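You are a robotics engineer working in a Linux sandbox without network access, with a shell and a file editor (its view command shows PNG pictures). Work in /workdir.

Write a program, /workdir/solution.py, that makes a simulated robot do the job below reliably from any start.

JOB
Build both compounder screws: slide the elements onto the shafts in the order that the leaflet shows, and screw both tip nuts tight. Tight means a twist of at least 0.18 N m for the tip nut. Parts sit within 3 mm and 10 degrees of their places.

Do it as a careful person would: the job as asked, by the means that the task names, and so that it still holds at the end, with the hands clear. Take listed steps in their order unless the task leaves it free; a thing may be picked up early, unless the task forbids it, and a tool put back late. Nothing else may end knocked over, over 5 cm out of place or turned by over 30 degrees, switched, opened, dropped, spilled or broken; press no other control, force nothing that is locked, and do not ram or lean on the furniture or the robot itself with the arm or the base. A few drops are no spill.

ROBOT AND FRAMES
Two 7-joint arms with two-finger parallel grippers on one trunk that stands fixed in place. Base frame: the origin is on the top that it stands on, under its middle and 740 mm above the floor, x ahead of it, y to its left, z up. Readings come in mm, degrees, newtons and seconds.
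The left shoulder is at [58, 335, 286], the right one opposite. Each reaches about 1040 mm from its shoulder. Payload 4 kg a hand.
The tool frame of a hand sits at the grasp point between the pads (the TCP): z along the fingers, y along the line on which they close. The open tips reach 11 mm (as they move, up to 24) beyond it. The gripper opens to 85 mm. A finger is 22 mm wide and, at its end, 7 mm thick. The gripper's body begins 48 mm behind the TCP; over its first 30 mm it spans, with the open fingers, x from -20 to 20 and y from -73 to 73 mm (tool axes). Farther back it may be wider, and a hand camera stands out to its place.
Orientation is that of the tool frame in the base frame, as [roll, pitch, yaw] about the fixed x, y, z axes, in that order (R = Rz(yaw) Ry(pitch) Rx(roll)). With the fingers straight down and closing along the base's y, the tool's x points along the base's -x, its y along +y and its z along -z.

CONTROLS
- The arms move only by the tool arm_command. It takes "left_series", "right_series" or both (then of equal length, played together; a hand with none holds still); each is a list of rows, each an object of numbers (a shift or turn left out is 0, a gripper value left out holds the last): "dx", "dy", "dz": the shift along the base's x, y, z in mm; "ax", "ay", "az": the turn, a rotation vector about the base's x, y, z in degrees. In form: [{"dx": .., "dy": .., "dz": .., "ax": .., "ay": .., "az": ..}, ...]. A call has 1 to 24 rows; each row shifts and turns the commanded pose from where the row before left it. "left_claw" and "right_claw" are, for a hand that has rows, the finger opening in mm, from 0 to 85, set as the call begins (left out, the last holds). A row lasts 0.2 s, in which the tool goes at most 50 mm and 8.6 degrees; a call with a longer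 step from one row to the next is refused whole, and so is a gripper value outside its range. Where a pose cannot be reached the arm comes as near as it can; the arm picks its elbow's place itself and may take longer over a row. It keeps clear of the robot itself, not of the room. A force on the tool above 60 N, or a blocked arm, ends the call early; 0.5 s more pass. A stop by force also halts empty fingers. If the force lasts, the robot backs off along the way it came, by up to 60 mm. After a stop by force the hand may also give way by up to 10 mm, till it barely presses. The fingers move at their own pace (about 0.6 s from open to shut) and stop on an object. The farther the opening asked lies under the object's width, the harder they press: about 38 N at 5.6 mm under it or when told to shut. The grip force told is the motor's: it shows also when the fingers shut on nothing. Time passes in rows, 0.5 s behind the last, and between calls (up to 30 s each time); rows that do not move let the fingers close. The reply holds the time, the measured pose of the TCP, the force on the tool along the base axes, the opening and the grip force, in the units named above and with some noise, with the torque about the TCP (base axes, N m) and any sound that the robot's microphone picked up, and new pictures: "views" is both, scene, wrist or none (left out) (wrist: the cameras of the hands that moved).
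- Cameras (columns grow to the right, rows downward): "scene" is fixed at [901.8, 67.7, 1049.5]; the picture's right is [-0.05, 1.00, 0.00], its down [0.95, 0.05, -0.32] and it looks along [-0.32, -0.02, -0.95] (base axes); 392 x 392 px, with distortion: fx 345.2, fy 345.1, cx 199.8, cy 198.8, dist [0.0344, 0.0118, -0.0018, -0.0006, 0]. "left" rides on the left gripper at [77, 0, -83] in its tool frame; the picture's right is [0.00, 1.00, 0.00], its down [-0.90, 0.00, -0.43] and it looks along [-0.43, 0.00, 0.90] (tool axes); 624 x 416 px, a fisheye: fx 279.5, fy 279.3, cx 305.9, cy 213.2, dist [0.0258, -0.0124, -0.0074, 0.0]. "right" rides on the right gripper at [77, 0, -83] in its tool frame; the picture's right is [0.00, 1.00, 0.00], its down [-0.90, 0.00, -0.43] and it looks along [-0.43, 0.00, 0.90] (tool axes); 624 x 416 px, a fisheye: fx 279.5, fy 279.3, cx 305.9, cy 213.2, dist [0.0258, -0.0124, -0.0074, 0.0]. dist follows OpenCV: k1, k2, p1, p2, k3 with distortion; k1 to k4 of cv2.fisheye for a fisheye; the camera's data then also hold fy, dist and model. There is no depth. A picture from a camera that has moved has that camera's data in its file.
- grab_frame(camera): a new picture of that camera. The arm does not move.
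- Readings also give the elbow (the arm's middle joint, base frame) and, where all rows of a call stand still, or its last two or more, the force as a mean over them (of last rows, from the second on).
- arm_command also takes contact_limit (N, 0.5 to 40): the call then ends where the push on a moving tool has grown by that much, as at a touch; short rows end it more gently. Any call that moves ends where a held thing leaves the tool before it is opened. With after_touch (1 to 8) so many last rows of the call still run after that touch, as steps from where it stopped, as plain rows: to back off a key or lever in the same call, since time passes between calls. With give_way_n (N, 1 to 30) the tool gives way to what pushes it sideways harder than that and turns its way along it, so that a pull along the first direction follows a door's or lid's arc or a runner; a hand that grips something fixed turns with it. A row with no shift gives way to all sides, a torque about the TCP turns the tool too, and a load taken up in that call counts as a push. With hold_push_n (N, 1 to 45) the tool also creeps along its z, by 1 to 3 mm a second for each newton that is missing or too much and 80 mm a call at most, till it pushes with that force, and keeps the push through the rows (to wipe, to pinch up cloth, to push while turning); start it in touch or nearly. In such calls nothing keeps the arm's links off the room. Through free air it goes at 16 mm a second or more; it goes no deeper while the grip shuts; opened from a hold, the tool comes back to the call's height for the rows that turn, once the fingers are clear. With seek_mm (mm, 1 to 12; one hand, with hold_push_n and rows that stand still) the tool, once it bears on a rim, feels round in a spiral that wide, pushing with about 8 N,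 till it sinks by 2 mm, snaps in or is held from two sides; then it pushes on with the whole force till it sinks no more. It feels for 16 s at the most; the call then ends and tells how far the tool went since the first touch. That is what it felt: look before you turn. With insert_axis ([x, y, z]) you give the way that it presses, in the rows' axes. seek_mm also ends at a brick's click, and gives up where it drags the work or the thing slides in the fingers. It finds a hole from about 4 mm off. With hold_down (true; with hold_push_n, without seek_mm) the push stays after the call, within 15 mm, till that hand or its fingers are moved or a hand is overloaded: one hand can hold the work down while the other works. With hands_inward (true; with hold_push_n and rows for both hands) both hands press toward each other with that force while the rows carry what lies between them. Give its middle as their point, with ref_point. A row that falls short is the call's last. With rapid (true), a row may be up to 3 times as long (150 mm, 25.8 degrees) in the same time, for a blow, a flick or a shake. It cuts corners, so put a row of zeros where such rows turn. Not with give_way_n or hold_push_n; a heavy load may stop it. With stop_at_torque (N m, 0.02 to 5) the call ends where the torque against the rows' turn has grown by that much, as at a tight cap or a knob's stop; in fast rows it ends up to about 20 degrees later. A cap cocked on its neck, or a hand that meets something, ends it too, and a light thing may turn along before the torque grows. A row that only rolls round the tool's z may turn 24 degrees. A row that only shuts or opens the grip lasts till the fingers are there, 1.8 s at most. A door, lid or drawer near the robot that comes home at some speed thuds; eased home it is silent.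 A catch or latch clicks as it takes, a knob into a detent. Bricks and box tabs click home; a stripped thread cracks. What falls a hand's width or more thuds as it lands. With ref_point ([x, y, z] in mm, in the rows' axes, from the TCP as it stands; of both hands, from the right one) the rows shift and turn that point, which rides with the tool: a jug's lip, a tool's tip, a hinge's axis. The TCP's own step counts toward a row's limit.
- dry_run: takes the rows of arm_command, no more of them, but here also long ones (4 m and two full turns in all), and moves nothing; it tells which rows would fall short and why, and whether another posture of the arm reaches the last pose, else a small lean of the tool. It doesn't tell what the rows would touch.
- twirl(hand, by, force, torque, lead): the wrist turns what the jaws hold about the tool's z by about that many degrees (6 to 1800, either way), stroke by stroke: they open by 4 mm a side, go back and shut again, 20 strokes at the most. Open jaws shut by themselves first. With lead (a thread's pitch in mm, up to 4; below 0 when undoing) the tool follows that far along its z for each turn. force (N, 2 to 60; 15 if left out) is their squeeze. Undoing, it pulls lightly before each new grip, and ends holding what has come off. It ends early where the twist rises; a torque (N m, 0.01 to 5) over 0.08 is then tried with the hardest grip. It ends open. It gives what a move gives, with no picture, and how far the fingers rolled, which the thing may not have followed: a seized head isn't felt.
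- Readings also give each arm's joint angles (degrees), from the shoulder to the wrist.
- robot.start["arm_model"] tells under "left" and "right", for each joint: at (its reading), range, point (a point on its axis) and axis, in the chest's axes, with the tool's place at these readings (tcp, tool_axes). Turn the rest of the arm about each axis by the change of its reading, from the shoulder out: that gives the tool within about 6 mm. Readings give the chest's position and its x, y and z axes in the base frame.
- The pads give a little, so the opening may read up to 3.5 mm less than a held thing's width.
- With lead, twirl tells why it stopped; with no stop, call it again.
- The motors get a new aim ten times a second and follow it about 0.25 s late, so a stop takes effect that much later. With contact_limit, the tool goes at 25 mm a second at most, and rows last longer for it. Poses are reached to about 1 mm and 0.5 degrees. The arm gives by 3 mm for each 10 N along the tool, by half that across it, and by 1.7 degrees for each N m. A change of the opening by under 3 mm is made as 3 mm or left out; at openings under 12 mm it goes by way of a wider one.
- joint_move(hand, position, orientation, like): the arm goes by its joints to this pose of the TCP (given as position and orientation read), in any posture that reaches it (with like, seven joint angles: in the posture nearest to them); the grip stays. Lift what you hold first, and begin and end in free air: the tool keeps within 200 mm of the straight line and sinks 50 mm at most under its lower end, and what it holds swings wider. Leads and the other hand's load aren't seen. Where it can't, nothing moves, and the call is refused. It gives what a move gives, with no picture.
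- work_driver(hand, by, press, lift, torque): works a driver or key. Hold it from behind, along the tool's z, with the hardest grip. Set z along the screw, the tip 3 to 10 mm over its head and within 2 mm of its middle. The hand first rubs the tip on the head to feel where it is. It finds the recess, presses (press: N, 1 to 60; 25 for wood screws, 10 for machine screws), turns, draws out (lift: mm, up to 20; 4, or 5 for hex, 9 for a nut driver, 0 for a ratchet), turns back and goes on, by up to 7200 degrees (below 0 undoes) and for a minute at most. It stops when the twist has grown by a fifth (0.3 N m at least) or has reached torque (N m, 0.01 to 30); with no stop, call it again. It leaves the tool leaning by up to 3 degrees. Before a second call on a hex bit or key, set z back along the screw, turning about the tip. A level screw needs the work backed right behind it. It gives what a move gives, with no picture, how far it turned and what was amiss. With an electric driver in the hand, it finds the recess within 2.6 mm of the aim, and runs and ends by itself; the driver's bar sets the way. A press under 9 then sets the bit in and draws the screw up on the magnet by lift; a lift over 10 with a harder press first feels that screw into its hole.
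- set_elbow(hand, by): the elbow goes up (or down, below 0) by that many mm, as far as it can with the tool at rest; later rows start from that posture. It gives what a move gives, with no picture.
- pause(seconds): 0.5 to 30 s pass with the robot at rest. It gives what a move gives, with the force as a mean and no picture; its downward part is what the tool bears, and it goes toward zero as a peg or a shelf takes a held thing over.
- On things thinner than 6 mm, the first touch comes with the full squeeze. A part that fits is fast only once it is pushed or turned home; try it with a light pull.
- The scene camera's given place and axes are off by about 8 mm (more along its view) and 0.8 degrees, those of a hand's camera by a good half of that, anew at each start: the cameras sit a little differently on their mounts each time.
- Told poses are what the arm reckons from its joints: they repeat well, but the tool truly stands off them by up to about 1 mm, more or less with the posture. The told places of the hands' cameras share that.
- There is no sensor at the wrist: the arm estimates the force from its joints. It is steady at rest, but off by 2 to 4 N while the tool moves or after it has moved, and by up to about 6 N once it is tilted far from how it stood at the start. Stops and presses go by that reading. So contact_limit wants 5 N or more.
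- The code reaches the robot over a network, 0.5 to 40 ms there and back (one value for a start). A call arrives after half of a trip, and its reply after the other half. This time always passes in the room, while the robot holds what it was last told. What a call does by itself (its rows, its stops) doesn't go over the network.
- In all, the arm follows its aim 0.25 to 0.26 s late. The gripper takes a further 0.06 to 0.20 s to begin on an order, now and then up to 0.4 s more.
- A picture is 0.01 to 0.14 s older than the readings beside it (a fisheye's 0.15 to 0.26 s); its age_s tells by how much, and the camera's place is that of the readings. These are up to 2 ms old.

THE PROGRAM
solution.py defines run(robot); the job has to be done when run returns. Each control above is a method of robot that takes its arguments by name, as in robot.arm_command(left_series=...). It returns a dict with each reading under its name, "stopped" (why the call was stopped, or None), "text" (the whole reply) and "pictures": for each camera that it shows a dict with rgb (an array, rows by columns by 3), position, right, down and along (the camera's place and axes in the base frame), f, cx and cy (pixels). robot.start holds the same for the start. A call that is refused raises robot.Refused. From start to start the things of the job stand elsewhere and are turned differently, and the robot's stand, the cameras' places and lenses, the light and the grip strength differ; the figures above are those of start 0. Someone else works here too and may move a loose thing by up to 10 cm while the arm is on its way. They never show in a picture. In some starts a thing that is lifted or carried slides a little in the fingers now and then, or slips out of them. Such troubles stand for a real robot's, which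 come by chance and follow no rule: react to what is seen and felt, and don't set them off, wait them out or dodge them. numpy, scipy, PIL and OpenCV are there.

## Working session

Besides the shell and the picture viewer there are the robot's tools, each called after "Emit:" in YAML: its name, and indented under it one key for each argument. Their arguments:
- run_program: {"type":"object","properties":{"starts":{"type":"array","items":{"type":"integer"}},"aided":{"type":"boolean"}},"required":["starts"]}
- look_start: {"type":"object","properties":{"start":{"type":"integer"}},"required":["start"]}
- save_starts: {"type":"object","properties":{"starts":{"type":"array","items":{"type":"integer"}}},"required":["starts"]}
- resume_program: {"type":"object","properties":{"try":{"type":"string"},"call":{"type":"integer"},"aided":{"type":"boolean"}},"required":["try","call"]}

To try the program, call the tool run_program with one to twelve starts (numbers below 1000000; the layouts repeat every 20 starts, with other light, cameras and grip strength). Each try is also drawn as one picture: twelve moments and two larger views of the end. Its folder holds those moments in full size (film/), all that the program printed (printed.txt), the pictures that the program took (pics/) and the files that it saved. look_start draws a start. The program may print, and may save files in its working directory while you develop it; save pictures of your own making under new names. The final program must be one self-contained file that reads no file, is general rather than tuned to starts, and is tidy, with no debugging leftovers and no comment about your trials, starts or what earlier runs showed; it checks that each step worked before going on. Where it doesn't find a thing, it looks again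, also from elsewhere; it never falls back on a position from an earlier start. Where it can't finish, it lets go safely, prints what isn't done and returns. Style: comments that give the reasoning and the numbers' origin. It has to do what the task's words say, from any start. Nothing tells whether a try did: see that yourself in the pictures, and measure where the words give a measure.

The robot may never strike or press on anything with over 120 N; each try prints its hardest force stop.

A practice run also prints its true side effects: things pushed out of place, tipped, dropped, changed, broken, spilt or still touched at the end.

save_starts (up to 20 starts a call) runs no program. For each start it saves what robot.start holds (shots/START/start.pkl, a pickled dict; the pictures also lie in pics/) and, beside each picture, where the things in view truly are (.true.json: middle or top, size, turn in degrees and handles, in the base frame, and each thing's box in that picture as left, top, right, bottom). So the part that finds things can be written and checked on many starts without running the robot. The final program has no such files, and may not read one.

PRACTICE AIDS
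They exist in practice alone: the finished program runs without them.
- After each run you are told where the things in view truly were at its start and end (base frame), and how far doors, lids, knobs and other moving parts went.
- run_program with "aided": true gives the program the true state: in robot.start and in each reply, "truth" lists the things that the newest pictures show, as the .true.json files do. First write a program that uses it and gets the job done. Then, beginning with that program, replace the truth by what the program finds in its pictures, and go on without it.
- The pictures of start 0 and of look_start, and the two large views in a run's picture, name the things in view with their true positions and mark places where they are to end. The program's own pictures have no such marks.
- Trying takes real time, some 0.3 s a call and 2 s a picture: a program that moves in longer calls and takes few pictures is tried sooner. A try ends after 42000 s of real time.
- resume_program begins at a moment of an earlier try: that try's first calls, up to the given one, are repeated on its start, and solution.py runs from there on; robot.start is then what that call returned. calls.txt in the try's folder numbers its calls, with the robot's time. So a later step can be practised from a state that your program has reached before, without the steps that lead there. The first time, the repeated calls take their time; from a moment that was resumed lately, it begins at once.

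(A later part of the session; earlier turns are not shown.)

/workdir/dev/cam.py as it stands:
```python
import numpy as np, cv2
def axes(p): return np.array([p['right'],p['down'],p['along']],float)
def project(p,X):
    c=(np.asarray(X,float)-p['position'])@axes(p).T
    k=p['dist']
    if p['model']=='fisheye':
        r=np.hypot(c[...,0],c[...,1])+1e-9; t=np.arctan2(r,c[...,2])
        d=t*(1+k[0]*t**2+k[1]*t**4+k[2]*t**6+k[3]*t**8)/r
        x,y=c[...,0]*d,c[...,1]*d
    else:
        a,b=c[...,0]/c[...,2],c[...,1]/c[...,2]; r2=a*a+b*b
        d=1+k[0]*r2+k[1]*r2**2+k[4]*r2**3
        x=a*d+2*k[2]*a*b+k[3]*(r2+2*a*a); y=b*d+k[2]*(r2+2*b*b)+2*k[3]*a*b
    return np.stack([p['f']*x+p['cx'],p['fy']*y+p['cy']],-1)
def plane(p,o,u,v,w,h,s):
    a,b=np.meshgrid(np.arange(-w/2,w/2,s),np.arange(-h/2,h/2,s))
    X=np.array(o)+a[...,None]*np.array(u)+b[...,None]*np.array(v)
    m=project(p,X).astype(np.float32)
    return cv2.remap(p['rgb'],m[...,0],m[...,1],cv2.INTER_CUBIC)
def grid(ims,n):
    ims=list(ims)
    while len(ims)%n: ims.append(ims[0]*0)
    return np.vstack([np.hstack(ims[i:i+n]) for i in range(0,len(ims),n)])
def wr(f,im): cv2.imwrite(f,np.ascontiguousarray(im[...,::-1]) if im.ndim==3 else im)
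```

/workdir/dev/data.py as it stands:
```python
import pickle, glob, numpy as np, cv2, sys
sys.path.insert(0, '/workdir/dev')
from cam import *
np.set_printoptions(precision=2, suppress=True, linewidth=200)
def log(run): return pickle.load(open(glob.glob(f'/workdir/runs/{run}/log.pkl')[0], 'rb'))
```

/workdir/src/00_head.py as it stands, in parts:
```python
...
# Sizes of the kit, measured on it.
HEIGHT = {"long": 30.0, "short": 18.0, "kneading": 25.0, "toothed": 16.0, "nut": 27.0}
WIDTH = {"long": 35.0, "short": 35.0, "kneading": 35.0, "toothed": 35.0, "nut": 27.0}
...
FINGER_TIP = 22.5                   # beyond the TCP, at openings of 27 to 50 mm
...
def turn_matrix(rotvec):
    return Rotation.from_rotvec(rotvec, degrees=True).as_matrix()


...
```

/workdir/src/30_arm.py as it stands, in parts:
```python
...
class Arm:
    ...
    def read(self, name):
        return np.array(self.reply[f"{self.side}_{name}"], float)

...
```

```bash
cd /workdir
for d in runs/012_*; do echo == $d; grep -h "NO PLAN\|SETBACK\|LOST\|MOVED\|NOTE\|twist " $d/printed.txt | grep -v "fingers rolled" | cut -c1-230 | head -12; done
```

```text
== runs/012_start141
NOTE 171.0 arm_command stopped in row 3 (right hand): the held thing left the tool; the commanded pose is now the measured one {}
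176 r LOST [631.1, -50.0, 214.6, 84.0, 10.0] F [2.4, -1.2, -1.3] q [23, 46, 2, 56, -11, 75, 65] w 0.0 24.3  
NOTE 379.0 arm_command stopped in row 15 (left hand): the held thing left the tool; the commanded pose is now the measured one {'heard': 'thud'}
379 l SETBACK the left arm did not get there: stopped in row 15 (left hand): the held thing left the tool; the commanded pose is now the measured one [519.0, 118.1, 204.9, -22.4, 0.1] F [-0.1, -1.5, -1.2] q [23, 32, -2, 83, 1, 65,
twist [np.float64(0.19), np.float64(0.15), np.float64(0.22), np.float64(0.22), np.float64(0.37), np.float64(0.36), np.float64(0.26), np.float64(0.22)] {'name': 'tip nut', 'centre': [553.0, 13.0, 178.0], 'size': [27.0, 27.0, 27.0],
== runs/012_start162
NOTE 246.0 arm_command stopped in row 5 (left hand): the held thing left the tool; the commanded pose is now the measured one {}
246 l SETBACK the left arm did not get there: stopped in row 5 (left hand): the held thing left the tool; the commanded pose is now the measured one [642.9, 364.4, 120.3, -1.8, 0.0] F [0.6, 0.8, 0.0] q [-12, 48, -17, 70, 14, 64, -
NOTE 323.6 arm_command stopped in row 3 (left hand): the held thing left the tool; the commanded pose is now the measured one {}
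328 l LOST [457.9, 152.3, 214.3, -103.0, 10.0] F [1.0, 0.7, 0.7] q [-8, 26, -36, 97, 6, 59, 75] w 0.0 33.3  
NOTE 343.0 arm_command stopped in row 3 (left hand): the held thing left the tool; the commanded pose is now the measured one {}
350 l LOST [388.8, 75.0, 214.1, 28.0, 10.0] F [0.0, -0.7, 0.0] q [49, 18, 5, 104, 10, 55, -77] w 0.0 29.8  
NOTE 398.4 arm_command stopped in row 3 (right hand): the held thing left the tool; the commanded pose is now the measured one {}
403 r LOST [388.8, 76.0, 214.5, -5.0, 10.0] F [1.5, -0.7, -1.7] q [47, 31, -14, 84, 18, 62, -72] w 0.0 33.3  
twist [np.float64(0.19), np.float64(0.32), np.float64(0.37), np.float64(0.4), np.float64(0.42), np.float64(0.3), np.float64(0.3), np.float64(0.45)] {'name': 'tip nut', 'centre': [391.0, 76.0, 178.0], 'size': [27.0, 27.0, 27.0], 'y
== runs/012_start183
NO PLAN toothed
twist [np.float64(0.28), np.float64(0.31), np.float64(0.31), np.float64(0.19), np.float64(0.25), np.float64(0.26), np.float64(0.24), np.float64(0.22)] {'name': 'tip nut', 'centre': [499.0, -39.0, 178.0], 'size': [27.0, 27.0, 27.0]
== runs/012_start204
NOTE 243.0 arm_command stopped in row 13 (left hand): the held thing left the tool; the commanded pose is now the measured one {'heard': 'thud'}
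243 l SETBACK the left arm did not get there: stopped in row 13 (left hand): the held thing left the tool; the commanded pose is now the measured one [496.7, 67.4, 221.1, -70.5, 40.0] F [0.9, -1.6, 1.8] q [-8, 24, -26, 112, -47, 3
MOVED [822. 184.   0.] {'name': 'toothed mixing element', 'centre': [842.0, 193.0, 8.0], 'size': [35.0, 35.0, 16.0], 'yaw': 159.0, 'tilt': 0, 'foot_top_z': [0.0, 16.0]}
MOVED [595. 237.   4.] {'name': 'short conveying element', 'centre': [593.0, 240.0, 13.0], 'size': [35.0, 35.0, 18.0], 'yaw': 99.0, 'tilt': 0, 'foot_top_z': [4.0, 22.0]}
NOTE 438.5 arm_command stopped in row 7 (right hand): the held thing left the tool; the commanded pose is now the measured one {'heard': 'thud'}
438 r SETBACK the right arm did not get there: stopped in row 7 (right hand): the held thing left the tool; the commanded pose is now the measured one [334.7, -20.4, 235.0, 126.9, -20.2] F [-0.3, 0.6, 0.8] q [40, 27, -32, 93, 32, 
twist [np.float64(0.32), np.float64(0.34), np.float64(0.32), np.float64(0.19), np.float64(0.31), np.float64(0.27), np.float64(0.36), np.float64(0.48)] {'name': 'tip nut', 'centre': [372.0, 59.0, 178.0], 'size': [27.0, 27.0, 27.0],
MOVED [751. 158.   4.] {'name': 'tip nut', 'centre': [749.0, 163.0, 18.0], 'size': [27.0, 27.0, 27.0], 'yaw': 107.0, 'tilt': 0, 'foot_top_z': [4.0, 31.0]}
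== runs/012_start228
twist [np.float64(0.23), np.float64(0.3), np.float64(0.24), np.float64(0.25), np.float64(0.14), np.float64(0.28), np.float64(0.37), np.float64(0.27)] {'name': 'tip nut', 'centre': [422.0, 124.0, 178.0], 'size': [27.0, 27.0, 27.0],
== runs/012_start249
MOVED [ 297. -334.    0.] {'name': 'tip nut', 'centre': [329.0, -382.0, 14.0], 'size': [27.0, 27.0, 27.0], 'yaw': -128.0, 'tilt': 0, 'foot_top_z': [0.0, 27.0]}
twist [np.float64(0.28), np.float64(0.25), np.float64(0.2), np.float64(0.26), np.float64(0.32), np.float64(0.37), np.float64(0.28), np.float64(0.27)] {'name': 'tip nut', 'centre': [397.0, 65.0, 178.0], 'size': [27.0, 27.0, 27.0], 
== runs/012_start270
MOVED [264. -34.   4.] {'name': 'long conveying element', 'centre': [219.0, -84.0, 19.0], 'size': [35.0, 35.0, 30.0], 'yaw': -81.0, 'tilt': 0, 'foot_top_z': [4.0, 34.0]}
NOTE 215.2 arm_command stopped in row 6 (right hand): the held thing left the tool; the commanded pose is now the measured one {'heard': 'thud'}
215 r SETBACK the right arm did not get there: stopped in row 6 (right hand): the held thing left the tool; the commanded pose is now the measured one [359.4, -33.0, 235.0, -32.6, 9.8] F [-1.3, -1.3, -1.2] q [60, 19, 12, 99, 7, 62
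NOTE 326.7 arm_command stopped in row 12 (left hand): the held thing left the tool; the commanded pose is now the measured one {'heard': 'thud'}
334 l LOST [451.6, 150.2, 215.2, -130.0, 10.0] F [1.3, 0.8, -0.7] q [10, 25, -12, 94, -5, 65, 112] w 0.0 24.8  
NO PLAN toothed
NOTE 381.6 arm_command stopped in row 3 (right hand): the held thing left the tool; the commanded pose is now the measured one {}
387 r LOST [388.4, 69.0, 214.3, 111.0, 10.0] F [-0.8, 0.6, -0.9] q [45, 30, 0, 86, -10, 61, 71] w 0.0 24.3  
twist [np.float64(0.23), np.float64(0.0), np.float64(0.07), np.float64(0.16), np.float64(0.19), np.float64(0.35), np.float64(0.25), np.float64(0.21)] {'name': 'tip nut', 'centre': [388.0, 71.0, 178.0], 'size': [27.0, 27.0, 27.0], 
NOTE 609.8 arm_command None {'right hand out of reach, approached as far as the arm can': 'row 1 (row 1: joint 6, 7 at its end (1 is at the shoulder); short by 18.0 mm and 7.0 degrees)'}
NOTE 612.2 arm_command None {'right hand out of reach, approached as far as the arm can': 'row 1 (row 1: joint 6, 7 at its end (1 is at the shoulder); short by 17.0 mm and 7.0 degrees)'}
NOTE 614.6 arm_command None {'right hand out of reach, approached as far as the arm can': 'row 1 (row 1: joint 6, 7 at its end (1 is at the shoulder); short by 17.0 mm and 7.0 degrees)'}
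== runs/012_start291
NOTE 66.8 arm_command stopped in row 3 (right hand): the held thing left the tool; the commanded pose is now the measured one {}
71 r LOST [389.0, 59.1, 220.4, 109.0, -0.1] F [0.5, -1.8, -1.1] q [56, 31, 10, 81, -5, 68, 64] w 0.0 26.1  
NOTE 323.7 arm_command stopped in row 3 (left hand): the held thing left the tool; the commanded pose is now the measured one {}
329 l LOST [434.2, 148.1, 218.5, -47.0, 10.0] F [0.0, 2.5, -0.2] q [8, 15, -18, 108, 2, 48, 21] w 0.0 24.9  
MOVED [607. 111.   0.] {'name': 'short conveying element', 'centre': [559.0, 49.0, 9.0], 'size': [35.0, 35.0, 18.0], 'yaw': 56.0, 'tilt': 0, 'foot_top_z': [0.0, 18.0]}
twist [np.float64(0.25), np.float64(0.26), np.float64(0.11), np.float64(0.07), np.float64(0.17), np.float64(0.19), np.float64(0.16), np.float64(0.1)] {'name': 'tip nut', 'centre': [389.0, 59.0, 178.0], 'size': [27.0, 27.0, 27.0], 
== runs/012_start313
NOTE 115.7 arm_command stopped in row 5 (right hand): the held thing left the tool; the commanded pose is now the measured one {'heard': 'thud'}
116 r SETBACK the right arm did not get there: stopped in row 5 (right hand): the held thing left the tool; the commanded pose is now the measured one [421.7, -242.9, 172.4, 79.0, -0.4] F [-0.7, 1.3, -1.5] q [0, 19, -17, 112, 8, 5
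NOTE 132.0 arm_command stopped in row 10 (right hand): the held thing left the tool; the commanded pose is now the measured one {'heard': 'thud'}
132 r SETBACK the right arm did not get there: stopped in row 10 (right hand): the held thing left the tool; the commanded pose is now the measured one [482.6, -88.1, 270.4, -20.0, 0.1] F [0.5, -1.7, 0.2] q [35, 26, 9, 80, -4, 74,
MOVED [ 419. -220.    4.] {'name': 'short conveying element', 'centre': [415.0, -221.0, 13.0], 'size': [35.0, 35.0, 18.0], 'yaw': 16.0, 'tilt': 0, 'foot_top_z': [4.0, 22.0]}
twist [np.float64(0.41), np.float64(0.26), np.float64(0.24), np.float64(0.23), np.float64(0.3), np.float64(0.3), np.float64(0.27), np.float64(0.28)] {'name': 'tip nut', 'centre': [420.0, 20.0, 178.0], 'size': [27.0, 27.0, 27.0], '
== runs/012_start334
MOVED [311. -81.   4.] {'name': 'long conveying element', 'centre': [340.0, -151.0, 19.0], 'size': [35.0, 35.0, 30.0], 'yaw': 68.0, 'tilt': 0, 'foot_top_z': [4.0, 34.0]}
twist [np.float64(0.21), np.float64(-0.03), np.float64(0.13), np.float64(0.19), np.float64(0.29), np.float64(0.0), np.float64(0.19), np.float64(0.19)] {'name': 'tip nut', 'centre': [372.0, 75.0, 178.0], 'size': [27.0, 27.0, 27.0],
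NOTE 672.8 arm_command None {'right hand out of reach, approached as far as the arm can': 'row 2 (row 2: joint 6, 7 at its end (1 is at the shoulder); short by 28.0 mm and 3.0 degrees)'}
NOTE 675.2 arm_command None {'right hand out of reach, approached as far as the arm can': 'row 1 (row 1: joint 6, 7 at its end (1 is at the shoulder); short by 27.0 mm and 3.0 degrees)'}
NOTE 677.5 arm_command None {'right hand out of reach, approached as far as the arm can': 'row 1 (row 1: joint 6, 7 at its end (1 is at the shoulder); short by 26.0 mm and 3.0 degrees)'}
678 r SETBACK the right arm did not get there: out of reach [375.3, 92.9, 254.7, -169.9, 0.9] F [0.6, -0.2, 0.4] q [87, 69, 113, 73, -75, 117, -175] w 38.9 0.1  {'right hand out of reach, approached as far as the arm can': 'row 1'
NOTE 681.5 arm_command None {'right hand out of reach, approached as far as the arm can': 'row 1 (row 1: joint 6, 7 at its end (1 is at the shoulder); short by 18.0 mm and 7.0 degrees)'}
NOTE 684.0 arm_command None {'right hand out of reach, approached as far as the arm can': 'row 1 (row 1: joint 6, 7 at its end (1 is at the shoulder); short by 17.0 mm and 7.0 degrees)'}
NOTE 686.4 arm_command None {'right hand out of reach, approached as far as the arm can': 'row 1 (row 1: joint 6, 7 at its end (1 is at the shoulder); short by 17.0 mm and 7.0 degrees)'}
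```

```bash
cd /workdir && python - <<'EOF'
import glob,re,ast,numpy as np
for d in sorted(glob.glob('runs/012_*')):
    T=open(d+'/printed.txt').read().split('PLAN ')[1:]
    for t in T:
        H=[ast.literal_eval(m) for m in re.findall(r'inhand (\(.*\))',t)]
        if len(H)<2: continue
        dd=[np.array(h[0])-H[0][0] for h in H]
        if any(np.linalg.norm(x)>1.8 or abs(h[1]-H[0][1])%358>2 or h[2]>2 for x,h in zip(dd,H)) and 'LOST' not in t:
            print(d[-3:],t.split('\n')[0][:5],t.split('\n')[0].split()[-2],H[0],[(x.round(1).tolist(),h[1]-H[0][1],h[2]) for x,h in zip(dd[1:],H[1:])],re.findall(r'(thread z=\S+|slide z=\S+)',t))
EOF
grep -h "twirl \[" runs/012_*/printed.txt | cut -c1-250 | sed 's/the twist at the wrist//' | head -30
```

```text
141 tooth 40.0 ([-7.8, -1.1, 20.2], -80, 0) [([0.0, 0.5, 0.0], 0, 0), ([-3.3, 0.2, 3.9], 2, 4), ([-3.3, 0.4, 4.5], 2, 4)] ['thread z=168.1', 'slide z=132.1']
162 long  10.0 ([-2.2, 0.5, 19.2], 122, 0) [([0.0, -0.3, 0.7], 0, 0), ([1.3, -1.0, -0.7], 0, 0), ([0.9, -1.7, -0.4], -1, 0)] ['thread z=168.0', 'slide z=99.9']
162 knead 0.0 ([0.1, 1.1, 13.6], -41, 0) [([0.2, -1.0, 0.2], 0, 0), ([0.2, -1.9, -0.3], 0, 1), ([0.2, -1.7, 0.0], 0, 1)] ['thread z=168.2', 'slide z=108.0']
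204 long  10.0 ([-1.4, -0.2, 18.6], 15, 0) [([0.0, 0.8, -0.3], 0, 0), ([-0.1, 0.7, 0.4], 0, 0), ([-1.5, 0.4, 5.3], -2, 3)] ['thread z=167.9', 'slide z=154.2', 'slide z=154.1', 'slide z=154.1']
204 long  10.0 ([-2.0, 0.1, 19.4], -157, 0) [([0.9, 0.1, -0.1], 0, 0), ([-0.4, 0.1, 0.3], 3, 0), ([-0.1, 0.5, 1.1], 3, 0)] ['thread z=168.0', 'slide z=98.2']
204 tooth 0.0 ([0.0, 0.5, 23.0], -124, 0) [([0.8, 0.5, 0.0], 0, 0), ([0.8, -0.8, -0.5], -1, 0), ([1.0, -1.7, -0.2], -1, 0)] ['thread z=167.9', 'slide z=156.7', 'slide z=132.1']
204 short 0.0 ([0.2, 0.8, 17.1], -150, 0) [([0.1, -0.1, 0.1], 0, 0), ([1.5, -1.3, 0.3], 0, 0), ([1.3, -1.4, -0.2], 0, 0)] ['thread z=167.9', 'slide z=157.2', 'slide z=148.1']
228 long  10.0 ([-1.7, 0.0, 19.1], 155, 0) [([0.5, 0.1, -0.5], 0, 0), ([-0.3, -0.6, 0.7], -3, 0), ([-0.1, 0.0, 0.5], -3, 0)] ['thread z=168.0', 'slide z=99.3']
228 tooth 10.0 ([-1.2, 0.2, 20.4], 3, 0) [([0.4, -0.7, -0.4], 0, 0), ([0.0, -0.6, 0.0], 0, 0), ([-0.3, 0.0, 0.3], 3, 0)] ['thread z=168.1', 'slide z=132.1']
228 short 0.0 ([0.1, 0.2, 17.1], 52, 0) [([0.2, -0.3, -0.8], 0, 0), ([0.4, -0.4, 0.8], 3, 1), ([0.6, -0.5, 0.5], 4, 1)] ['thread z=168.2', 'slide z=148.1']
228 nut 3 -30.0 ([2.5, 0.3, 15.7], 70, 0) [([-0.1, -0.3, 0.9], 0, 0), ([0.2, -0.9, 0.3], 3, 0), ([0.7, -0.4, 0.5], 3, 0)] ['thread z=170.4']
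270 nut 0 0.0 ([-0.5, 0.5, 11.9], 129, 0) [([-0.4, -0.8, 0.3], 0, 0), ([-1.2, -0.4, 0.9], 0, 0), ([-1.1, -0.4, 0.9], -3, 0)] ['thread z=172.1']
291 knead 0.0 ([0.0, 0.6, 22.4], 140, 0) [([0.1, 0.0, 0.9], 0, 1), ([0.7, -0.8, 0.4], 5, 0), ([0.4, -0.5, 0.4], 5, 0)] ['thread z=168.0', 'slide z=98.8']
313 long  0.0 ([-1.1, 0.9, 18.0], 137, 0) [([0.6, 0.2, 0.5], 0, 0), ([1.4, -1.9, -0.3], 0, 0), ([1.3, -2.1, -0.4], -1, 0)] ['thread z=168.0', 'slide z=156.7', 'slide z=101.5']
313 short 0.0 ([0.4, 0.4, 17.7], 41, 0) [([0.1, 0.5, -0.4], 0, 0), ([1.8, 0.7, -0.5], 0, 0), ([1.1, 0.0, -0.4], 0, 0)] ['thread z=168.1', 'slide z=107.7']
313 nut 0 0.0 ([0.4, 0.6, 11.9], 47, 0) [([0.2, -0.2, 0.3], 0, 0), ([1.4, -1.0, 0.8], 2, 0), ([1.5, -1.3, 0.3], 2, 0)] ['thread z=172.6']
334 tooth 50.0 ([-8.4, 0.2, 23.3], 25, 0) [([0.2, 0.3, -0.8], 0, 0), ([1.5, 0.3, -0.9], 0, 0), ([1.4, -0.4, -1.4], 0, 0)] ['thread z=167.9', 'slide z=132.1']
512 r twirl [553.4, 13.6, 191.1, -150.5, -0.2] F [1.4, 1.1, -1.3] q [50, 48, 36, 62, -27, 78, -169] w 41.2 0.0  {'fingers rolled': 1010.0, 'strokes': 6}
582 r twirl [553.3, 13.5, 187.6, -140.5, -0.7] F [1.7, 2.0, -1.5] q [50, 47, 32, 62, -23, 76, -161] w 40.9 0.1  {'fingers rolled': 890.0, 'strokes': 6}
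621 r twirl [552.1, 13.5, 185.8, -7.2, 0.7] F [0.5, 1.3, -1.8] q [36, 45, 2, 62, -1, 73, -42] w 40.3 0.0  rose to the torque asked for {'fingers rolled': 284.0, 'strokes': 4}
501 r twirl [390.3, 75.1, 195.6, -150.5, -0.3] F [2.4, -1.8, -1.5] q [80, 41, 52, 82, -32, 73, -175] w 40.8 0.0  {'fingers rolled': 910.0, 'strokes': 6}
574 r twirl [390.9, 75.1, 194.3, -150.9, 0.2] F [1.6, -1.0, -0.4] q [79, 42, 52, 81, -33, 74, -175] w 40.5 0.0  {'fingers rolled': 900.0, 'strokes': 6}
613 r twirl [391.1, 74.0, 195.4, -89.9, -0.3] F [2.3, -2.7, -0.7] q [71, 37, 35, 82, -22, 68, -123] w 39.7 0.1  rose to the torque asked for {'fingers rolled': 322.0, 'strokes': 4}
492 r twirl [498.4, -38.9, 194.1, -159.8, 0.4] F [-1.8, -1.2, 0.7] q [56, 38, 40, 80, -25, 71, -174] w 41.1 0.1  {'fingers rolled': 860.0, 'strokes': 6}
564 r twirl [499.2, -38.9, 192.2, -160.5, -0.2] F [-0.4, -1.1, 0.3] q [55, 38, 38, 81, -25, 69, -174] w 41.1 0.1  {'fingers rolled': 900.0, 'strokes': 6}
615 r twirl [498.1, -39.0, 191.5, -2.1, 0.1] F [0.0, -1.0, -1.0] q [33, 35, -1, 80, 0, 65, -36] w 40.8 0.0  rose to the torque asked for {'fingers rolled': 413.0, 'strokes': 5}
532 r twirl [371.4, 59.4, 190.9, -150.3, -0.4] F [-0.7, 0.6, 2.4] q [81, 38, 51, 88, -31, 69, -175] w 40.5 0.1  {'fingers rolled': 900.0, 'strokes': 6}
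598 r twirl [371.7, 59.4, 189.4, -83.6, 0.3] F [-0.2, 0.5, 1.4] q [66, 33, 24, 86, -14, 64, -123] w 40.0 0.1  {'fingers rolled': 530.0, 'strokes': 6}
668 r twirl [371.7, 59.6, 189.4, -16.5, 0.3] F [-0.1, 1.0, 1.6] q [61, 32, 16, 86, -9, 63, -60] w 40.7 0.0  rose to the torque asked for {'fingers rolled': 700.0, 'strokes': 6}
531 r twirl [421.9, 123.3, 192.7, -130.5, -0.4] F [0.1, -0.4, 1.4] q [67, 44, 32, 68, -22, 74, -167] w 40.8 0.1  {'fingers rolled': 880.0, 'strokes': 6}
602 r twirl [421.8, 123.4, 189.8, -130.1, -0.6] F [0.3, 0.1, -1.1] q [67, 44, 31, 68, -21, 73, -167] w 40.8 0.0  {'fingers rolled': 900.0, 'strokes': 6}
651 r twirl [422.0, 123.5, 189.3, 18.0, 0.5] F [-0.5, -0.6, 0.8] q [49, 42, -5, 67, 4, 71, -36] w 40.8 0.1  rose to the torque asked for {'fingers rolled': 373.0, 'strokes': 5}
555 r twirl [396.9, 64.2, 192.9, -150.2, -0.1] F [3.4, 2.6, -1.3] q [76, 39, 47, 83, -30, 71, -175] w 41.2 0.0  {'fingers rolled': 920.0, 'strokes': 6}
628 r twirl [396.9, 64.3, 189.9, -150.8, 0.2] F [0.6, 0.9, -1.5] q [77, 40, 49, 82, -31, 71, -176] w 41.2 0.0  {'fingers rolled': 900.0, 'strokes': 6}
676 r twirl [396.8, 64.3, 189.0, 20.3, -0.1] F [1.1, 1.5, -0.5] q [51, 34, 2, 82, -1, 65, -28] w 40.7 0.2  rose to the torque asked for {'fingers rolled': 361.0, 'strokes': 5}
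479 r twirl [388.4, 71.5, 192.7, -150.0, -0.3] F [0.8, -0.9, -0.9] q [79, 40, 50, 83, -31, 71, -176] w 41.1 0.1  {'fingers rolled': 920.0, 'strokes': 6}
551 r twirl [387.7, 71.1, 190.7, -150.3, -0.3] F [-1.5, -0.8, -0.1] q [80, 41, 52, 83, -32, 72, -175] w 41.1 0.0  {'fingers rolled': 900.0, 'strokes': 6}
592 r twirl [388.1, 71.4, 189.2, -101.7, 0.3] F [0.0, -1.0, -0.6] q [72, 37, 36, 82, -22, 68, -135] w 40.8 0.2  rose to the torque asked for {'fingers rolled': 332.0, 'strokes': 4}
496 r twirl [389.7, 59.3, 192.0, -150.0, -0.6] F [1.8, -1.1, -0.3] q [78, 38, 49, 85, -30, 69, -175] w 40.9 0.0  {'fingers rolled': 940.0, 'strokes': 6}
569 r twirl [389.5, 59.1, 189.2, -150.2, -0.2] F [0.6, -1.0, -0.1] q [78, 39, 49, 85, -30, 70, -175] w 40.9 0.0  {'fingers rolled': 900.0, 'strokes': 6}
608 r twirl [389.9, 58.6, 189.0, -59.9, 0.6] F [0.5, 1.3, -0.7] q [62, 34, 21, 84, -12, 65, -100] w 40.9 0.0  rose to the torque asked for {'fingers rolled': 307.0, 'strokes': 4}
555 r twirl [420.4, 20.4, 193.1, -160.0, 0.3] F [-1.3, 0.0, -0.5] q [76, 41, 57, 86, -35, 73, -175] w 40.8 0.1  {'fingers rolled': 980.0, 'strokes': 6}
614 r twirl [419.2, 19.6, 190.3, -160.3, 0.4] F [1.0, 0.4, -1.2] q [76, 40, 56, 87, -35, 72, -175] w 40.8 0.0  {'fingers rolled': 720.0, 'strokes': 5}
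667 r twirl [418.9, 20.0, 187.6, -42.6, -0.8] F [-0.4, -1.8, -1.0] q [56, 32, 20, 86, -13, 64, -76] w 40.8 0.0  rose to the torque asked for {'fingers rolled': 461.0, 'strokes': 5}
548 r twirl [372.6, 74.8, 194.3, -150.2, -0.0] F [-0.4, -0.1, 1.6] q [82, 40, 53, 84, -33, 72, -176] w 40.9 0.0  {'fingers rolled': 910.0, 'strokes': 6}
608 r twirl [371.3, 74.3, 192.8, -150.0, -0.4] F [-0.3, -0.6, 2.1] q [82, 40, 53, 85, -33, 71, -175] w 40.9 0.0  {'fingers rolled': 720.0, 'strokes': 5}
662 r twirl [372.0, 74.8, 190.6, -137.1, -0.4] F [-0.5, 1.0, 0.9] q [80, 38, 47, 85, -29, 69, -166] w 40.0 0.1  rose to the torque asked for {'fingers rolled': 520.0, 'strokes': 5}
```

```bash
cd /workdir && python - <<'EOF'
import glob,re,ast,numpy as np,sys
sys.path.insert(0,'dev')
from data import *
for d in sorted(glob.glob('runs/012_*')):
    T=open(d+'/printed.txt').read()
    t=[x for x in T.split('PLAN ')[1:] if 'twirl' in x][0]
    L=log(d[5:]); p=[p for p in L if p['tag']=='nut'][0]
    n=min([x for x in p['truth'] if 'nut' in x['name']],key=lambda x:-x['centre'][2])
    y=[float(v) for v in re.findall(r"'yaw': (\S+),",t)]
    r=[float(v) for v in re.findall(r"twirl \[.*rolled': (\S+),",t)]
    m=[float(v) for v in re.findall(r"float64\((\S+?)\)",t)]
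    print(d[-3:],'F',re.findall(r'grip \[.* w \S+ (\S+)',t),'y0',n['yaw'],n['foot_top_z'],'rolled',sum(r),'turned-2160',[(n['yaw']-v+180)%360-180 for v in y[-2:]],'Mz',np.mean(m).round(2),np.mean(m[3:]).round(2), 'stack', sum(x['centre'][2]>40 and np.hypot(*(np.array(x['centre'][:2])-n['centre'][:2]))<5 for x in p['truth']))
EOF
cut -c1-200 runs/006_start0/printed.txt | head -50; cat dev/e4.py | tail -25
```

```text
141 F ['29.0'] y0 -128.0 [172.0, 199.0] rolled 2184.0 turned-2160 [0.0, 0.0] Mz 0.25 0.29 stack 6
162 F ['41.6'] y0 48.0 [172.0, 199.0] rolled 2132.0 turned-2160 [-2.0, 0.0] Mz 0.34 0.37 stack 5
183 F ['25.7'] y0 157.0 [172.0, 199.0] rolled 2173.0 turned-2160 [10.0, 11.0] Mz 0.26 0.23 stack 7
204 F ['41.8'] y0 -144.0 [172.0, 199.0] rolled 2130.0 turned-2160 [12.0, 20.0] Mz 0.32 0.32 stack 7
228 F ['27.5'] y0 -142.0 [172.0, 199.0] rolled 2153.0 turned-2160 [7.0, 12.0] Mz 0.26 0.26 stack 7
249 F ['26.5'] y0 138.0 [172.0, 199.0] rolled 2181.0 turned-2160 [12.0, 14.0] Mz 0.28 0.3 stack 7
270 F ['30.9'] y0 138.0 [172.0, 199.0] rolled 2152.0 turned-2160 [0.0, 0.0] Mz 0.18 0.23 stack 5
291 F ['33.1'] y0 153.0 [172.0, 199.0] rolled 2147.0 turned-2160 [0.0, 0.0] Mz 0.16 0.14 stack 5
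313 F ['21.4'] y0 16.0 [172.0, 199.0] rolled 2161.0 turned-2160 [0.0, 0.0] Mz 0.29 0.28 stack 6
334 F ['30.7'] y0 -135.0 [172.0, 199.0] rolled 2150.0 turned-2160 [10.0, 12.0] Mz 0.15 0.17 stack 7
 t 2.9 [480.0, -250.4, 289.6] [-179.8, 0.1, 89.8] F [0.9, 0.1, -0.3] M [0.06, 0.23, 0.0] w 85.2 0.1 q [-23  25 -51  87  20  77  60]  {"right joints allow a turn about the tool's z of": [260.0, -150.0]
[216.9, -406.0, 669.1]
elbow t 4.6 [480.0, -250.5, 289.7] [-179.8, 0.0, 90.0] F [0.8, -0.5, -0.7] M [0.21, 0.29, 0.02] w 85.2 0.0 q [ -9  20 -27  88   9  75  71]  {'right hand out of reach, approached as far as the arm can'
[196.9, -357.0, 683.0]
 t 8.4 [498.0, -143.3, 250.0] [179.9, 0.0, -30.0] F [-0.2, 0.0, -1.5] M [0.03, -0.01, -0.13] w 85.2 0.0 q [ 21  26  -2  84   1  70 -54]  {"right joints allow a turn about the tool's z of": [180.0, -28
[231.0, -269.2, 665.0]
elbow t 9.2 [497.9, -143.0, 249.9] [179.9, 0.1, -29.9] F [0.1, -0.2, -1.0] M [0.07, 0.1, -0.1] w 85.2 0.0 q [ 21  26  -2  84   1  70 -54]  {'right hand out of reach, approached as far as the arm can':
[231.0, -269.2, 665.0]
elbow t 10.0 [497.9, -143.0, 250.0] [179.9, 0.0, -29.9] F [0.0, -0.2, -1.3] M [0.07, 0.06, -0.1] w 85.2 0.1 q [ 21  26  -2  84   1  70 -54]  {'right hand out of reach, approached as far as the arm can
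[231.0, -269.2, 665.0]
STOP stopped in row 9 (right hand): the force on the tool changed by as much as was asked; the commanded pose now lies on the row's line, as far along as the tool got
table t 18.2 [498.3, -142.5, 21.8] [180.0, 0.0, -30.2] F [-0.5, -0.3, 0.4] M [0.13, 0.07, -0.03] w 45.2 0.1 q [ 22  44  -1 100   1  36 -54] stopped in row 9 (right hand): the force on the tool changed
grip t 20.1 [497.7, -143.7, 24.8] [180.0, 0.0, -30.1] F [0.0, -0.3, -0.9] M [0.12, 0.18, -0.14] w 26.8 38.4 q [ 22  44  -1 100   1  36 -54]  {"right joints allow a turn about the tool's z of": [170.0,
 t 25.4 [544.6, -11.5, 209.7] [180.0, 0.0, -29.6] F [0.9, -0.3, -0.5] M [0.15, 0.24, -0.02] w 26.8 37.7 q [ 33  41  -1  64   1  75 -63]  
('tip n', [544.0, -11.0, 199.0], -123.0, 1)
('tip n', [545.0, -13.0, 194.0], -123.0, 1)
STOP stopped in row 11 (right hand): the force on the tool changed by as much as was asked; the commanded pose now lies on the row's line, as far along as the tool got
touch t 29.9 [545.2, -12.6, 197.2] [-179.9, 0.1, -29.6] F [0.9, 0.8, 1.9] M [0.17, 0.25, 0.17] w 26.8 37.6 q [ 32  42  -1  66   1  73 -63] stopped in row 11 (right hand): the force on the tool changed
('tip n', [545.0, -12.0, 186.0], -124.0, 0)
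CALLS 26
twirl t 61.8 [544.2, -11.8, 196.0] [-179.9, 0.0, -30.3] F [-0.6, -0.2, -0.2] M [0.11, -0.05, -0.04] w 40.8 0.0 q [ 34  42   2  66  -2  72 -62]  {'fingers rolled': 360.0, 'strokes': 4}
('tip n', [545.0, -12.0, 185.0], -125.0, 0)
twirl t 93.6 [545.3, -12.4, 195.0] [179.7, -0.3, -30.4] F [1.1, 0.7, -1.2] M [-0.04, 0.27, -0.08] w 40.8 0.2 q [ 36  42   4  66  -3  73 -62]  {'fingers rolled': 360.0, 'strokes': 4}
('tip n', [545.0, -12.0, 183.0], -126.0, 0)
twirl t 125.8 [544.8, -11.5, 194.6] [179.5, -0.1, -30.6] F [0.3, -0.1, -1.0] M [0.15, 0.12, -0.07] w 40.8 0.0 q [ 36  42   5  65  -3  73 -62]  {'fingers rolled': 360.0, 'strokes': 4}
('tip n', [545.0, -12.0, 182.0], -127.0, 0)
twirl t 157.9 [544.5, -11.5, 193.7] [179.1, -0.2, -30.6] F [1.3, 0.4, 0.2] M [-0.02, 0.19, -0.06] w 40.8 0.0 q [ 36  42   6  65  -4  74 -62]  {'fingers rolled': 360.0, 'strokes': 4}
('tip n', [545.0, -12.0, 181.0], -130.0, 0)
twirl t 190.4 [545.9, -12.2, 192.2] [178.9, -0.1, -31.1] F [0.9, 0.1, 0.1] M [0.12, 0.23, -0.03] w 40.8 0.0 q [ 37  43   7  65  -4  74 -62]  {'fingers rolled': 360.0, 'strokes': 4}
('tip n', [545.0, -12.0, 180.0], -132.0, 0)
twirl t 230.2 [544.4, -12.2, 191.6] [179.5, 1.0, 35.2] F [-0.6, -0.1, 0.0] M [0.1, -0.01, -0.07] w 40.8 0.2 q [29 43 -9 65  7 74 -2] the twist at the wrist rose to the torque asked for {'fingers rolle
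('tip n', [545.0, -12.0, 178.0], -121.0, 0)
time_s: 230.2
left_position: [478.2, 257.5, 292.0]
left_orientation: [180.0, 0.0, 180.0]
left_contact_force: [-0.1, -0.2, 0.2]
left_mean force: [-0.17, -0.21, 0.14]
left_moment: [0.05, 0.0, -0.08]
left_gripper_width: 85.2
left_finger_force: 0.1
left_joint angles: [-26.5, 25.7, -54.6, 87.8, 21.2, 77.5, 150.0]
left_elbow: [215.1, 417.1, 666.9]
right_position: [544.4, -12.2, 191.6]
right_orientation: [179.5, 1.0, 35.2]
right_contact_force: [-0.6, -0.1, 0.0]
right_mean force: [-0.49, -0.24, -0.08]
right_moment: [0.1, -0.01, -0.07]
right_gripper_width: 40.8
right_finger_force: 0.2
right_joint angles: [29.2, 43.1, -8.8, 64.7, 6.8, 73.7, -2.4]
        b.snap('scene')
        b.move(h,[498,-143,80],hand(-30,0),claw=45); b.snap(h,'nut')
        b.move(h,[498,-143,26],hand(-30,0),step=15); b.snap(h,'nut')
        b.move(h,[498,-143,15],hand(-30,0),step=1,contact_limit=6); b.show(h,'table')
        b.move(h,[498,-143,25],hand(-30,0),step=15)
        b.grip(h,0); b.show(h,'grip'); b.snap(h,'held')
        b.move(h,[498,-143,230]); S=np.array([545,-12.3])
        b.move(h,[*S,210],hand(-30,0)); b.snap(h,'over'); b.show(h); print(near(b,b.pos(h)))
        off=np.array(near(b,b.pos(h))[1][:2])-S
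        b.move(h,b.pos(h)-[*off,5]); b.snap('scene'); print(near(b,b.pos(h)))
        b.move(h,b.pos(h)-[0,0,20],step=1,contact_limit=6); b.show(h,'touch'); print(near(b,b.pos(h)))
        print('CALLS',len(b.trace)+len(b.log))
        for i in range(10):
            b.call('twirl',hand=h,by=360,force=15,torque=0.25,lead=1.25); b.show(h,'twirl'); print(near(b,[*S,185]))
            if b.last['stopped']: break
        print(b.last['text'])
        b.snap(h,'done')
        b.move(h,b.pos(h)+[0,0,50])
        b.snap(h,'done')
        # push test: is the stand loose?
        b.move(h,[545,-90,240],hand(0,0),claw=0); b.move(h,[560,-120,140],hand(90,0)); b.move(h,[595,-85,140],hand(90,0)); b.move(h,[595,-85,32],hand(90,0),step=15)
        b.move(h,[595,-55,32],step=2,contact_limit=25); b.show(h,'push'); print(near(b,[595,-11,88]))
        b.move(h,[595,-90,32]); b.move(h,[595,-90,140])
    finally:
        b.save()
```

```bash
cd /workdir
cat > src/10_view.py <<'EOF'


# ---------------------------------------------------------------- pictures

class View:
    """A picture and its camera. Colours are logarithms, so that contrasts don't depend on the light."""

    def __init__(self, picture, tool=None, mount=None, opening=None):
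        self.picture = picture
        self.tool = tool or (np.zeros(3), np.eye(3))
        self.mount = np.zeros(6) if mount is None else mount
        rgb = np.asarray(picture["rgb"], np.float32)
        self.image = np.log(cv2.GaussianBlur(rgb, (0, 0), 0.6) + 15)    # 15 tames the grain in the dark
        if tool is not None:
            self.image[self.hidden(opening)] = np.nan

    def project(self, points):
        """Pixels (column, row) of points, by OpenCV's lens models; far outside if not in view."""
        picture, k, frame = self.picture, self.picture["dist"], self.tool[1]
        axes = turn_matrix(frame @ self.mount[3:]) @ np.transpose(
            [picture["right"], picture["down"], picture["along"]])
        x, y, z = np.moveaxis(((points - self.place) @ axes).astype(points.dtype), -1, 0)
        if picture["model"] == "fisheye":
            radius = np.hypot(x, y) + 1e-9
            angle = np.arctan2(radius, z)
            a2 = angle * angle
            scale = angle * (1 + a2 * (k[0] + a2 * (k[1] + a2 * (k[2] + a2 * k[3])))) / radius
            x, y, seen = x * scale, y * scale, angle < 1.07      # the lens's circle ends at 63 degrees
        else:
            x, y = x / np.maximum(z, 1), y / np.maximum(z, 1)
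            r2 = np.minimum(x * x + y * y, 2)
            scale = 1 + r2 * (k[0] + r2 * (k[1] + r2 * k[4])) + 2 * (k[2] * y + k[3] * x)
            x, y, seen = x * scale + k[3] * r2, y * scale + k[2] * r2, r2 < 2
        return np.stack([np.where(seen, picture["f"] * x + picture["cx"], -99),
                         picture["fy"] * y + picture["cy"]], -1)

    @property
    def place(self):
        return self.picture["position"] + self.tool[1] @ self.mount[:3]

    def colours(self, points):
        """What the picture shows at these points; NaN where it can't show them."""
        pixels = self.project(points).astype(np.float32).reshape(len(points), -1, 2)
        found = cv2.remap(self.image, pixels, None, cv2.INTER_LINEAR, borderValue=(np.nan,) * 3)
        return found.reshape(points.shape)

    def hidden(self, opening):
        """The pixels that the hand's own fingers, their links and the palm cover."""
        half, tip = opening / 2, np.interp(opening, (50, 85), (FINGER_TIP, 12))
        mask = np.zeros(self.image.shape[:2], np.uint8)
        boxes = (((-12, 12), (half - 1, half + 10), (tip - 40, tip + 1)),
                 ((-20, 20), (half + 2, half + 35), (-70, tip - 38)),
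                 ((-20, 20), (0, 75), (-80, -56)))
        for box, side in itertools.product(boxes, (-1, 1)):
            points = lattice(*(np.linspace(*ends, 5) for ends in box)) * [1, side, 1]
            pixels = self.project(self.tool[0] + points @ self.tool[1].T).astype(np.int32)
            if (pixels[:, 0] > -99).any():
                cv2.fillConvexPoly(mask, cv2.convexHull(pixels[pixels[:, 0] > -99]), 1)
        return mask > 0
EOF
cat >> src/00_head.py <<'EOF'


def lattice(*axes):
    """All combinations of the values along the axes, one a row."""
    return np.stack(np.meshgrid(*axes, indexing="ij"), -1).reshape(-1, len(axes)).astype(float)
EOF
cat > dev/data.py <<'EOF'
import pickle, glob, os, sys, time, json, warnings
sys.path.insert(0, '/workdir/dev')
from cam import grid, wr, plane
for f in sorted(glob.glob('/workdir/src/*.py')): exec(compile(open(f).read(), f, 'exec'))
np.set_printoptions(precision=2, suppress=True, linewidth=200)
RUNS = [os.path.dirname(f)[14:] for f in sorted(glob.glob('/workdir/runs/0*/log.pkl')) if f[14:17] in ('009', '010', '012') and os.path.getsize(f) > 2e7]
def log(run): return pickle.load(open(glob.glob(f'/workdir/runs/{run}/log.pkl')[0], 'rb'))
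KIND = {'lon': 'long', 'sho': 'short', 'kne': 'kneading', 'too': 'toothed', 'tip': 'nut'}
MOUNTS = pickle.load(open('/workdir/dev/mounts.pkl', 'rb')) if os.path.exists('/workdir/dev/mounts.pkl') else {}
def view(p, run=None): return View(p, p['tool'], MOUNTS.get((run, p['cam']), np.zeros(6)).copy(), p['width'])
def things(L, word):
    out = {}
    for p in L:
        for t in p['truth']:
            if word in t['name']: out.setdefault(t['name'], t)
    return list(out.values())
def parts(p): return [(KIND[t['name'][:3]], np.array([*t['centre'][:2], t['foot_top_z'][0], t['yaw']]), t['tilt']) for t in p['truth'] if t['name'][:3] in KIND]
def draw(im, v, pts, col=(255, 0, 0), s=1, o=(0, 0)):
    for x, y in v.project(np.asarray(pts, float).reshape(-1, 3)): cv2.circle(im, (int(round((x - o[0] + .5) * s - .5)), int(round((y - o[1] + .5) * s - .5))), 1 if s > 2 else 0, col, -1)
def crop(v, c, r, s, pts=None, text=''):
    x, y = v.project(np.array([c], float))[0].round().astype(int)
    im = cv2.resize(cv2.getRectSubPix(v.picture['rgb'], (2 * r + 1, 2 * r + 1), (float(x), float(y))), None, fx=s, fy=s, interpolation=cv2.INTER_CUBIC)
    if pts is not None: draw(im, v, pts, s=s, o=(x - r, y - r))
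    cv2.putText(im, text, (2, 11), 0, .4, (255, 0, 255)); return im
EOF
python - <<'EOF'
import sys; sys.path.insert(0,'dev')
from data import *
print(RUNS)
ims=[];sc=[]
for r in RUNS:
    L=log(r)
    sc.append([p for p in L if p['tag']=='park' and p['cam']=='scene'][0]['rgb'])
    print(r,[(t['centre'],t['yaw']) for t in things(L,'tray')+things(L,'leaf')],[(t['name'],t['centre'],t['size']) for t in things(L,'') if t['name'][:3] not in KIND and t['name'][-4:] not in('tray','flet','tand')][:3])
    if len(ims)<6:
        for tag in('survey','hover','stand'):
            p=[p for p in L if p['tag']==tag][0]; v=view(p); im=p['rgb'].copy(); im[np.isnan(v.image[...,0]),0]=120; ims.append(im)
wr('v/a.png',grid(ims,3)[::2,::2]); wr('v/b.png',grid(sc,5))
EOF
```

```text
['009_start25', '010_start116', '010_start46', '010_start67', '012_start141', '012_start162', '012_start183', '012_start204', '012_start228', '012_start249', '012_start270', '012_start291', '012_start313', '012_start334']
009_start25 [([283.0, 78.0, 6.0], 135.0), ([717.0, -351.0, 6.0], 146.0), ([343.0, -333.0, 133.0], 132.0)] []
010_start116 [([705.0, 291.0, 6.0], 60.0), ([283.0, -148.0, 6.0], 45.0), ([234.0, 224.0, 133.0], 48.0)] []
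010_start46 [([733.0, 278.0, 6.0], 46.0), ([270.0, -160.0, 6.0], 46.0), ([244.0, 235.0, 133.0], 40.0)] []Traceback (most recent call last):
  File "<stdin>", line 8, in <module>
KeyError: 'size'
```

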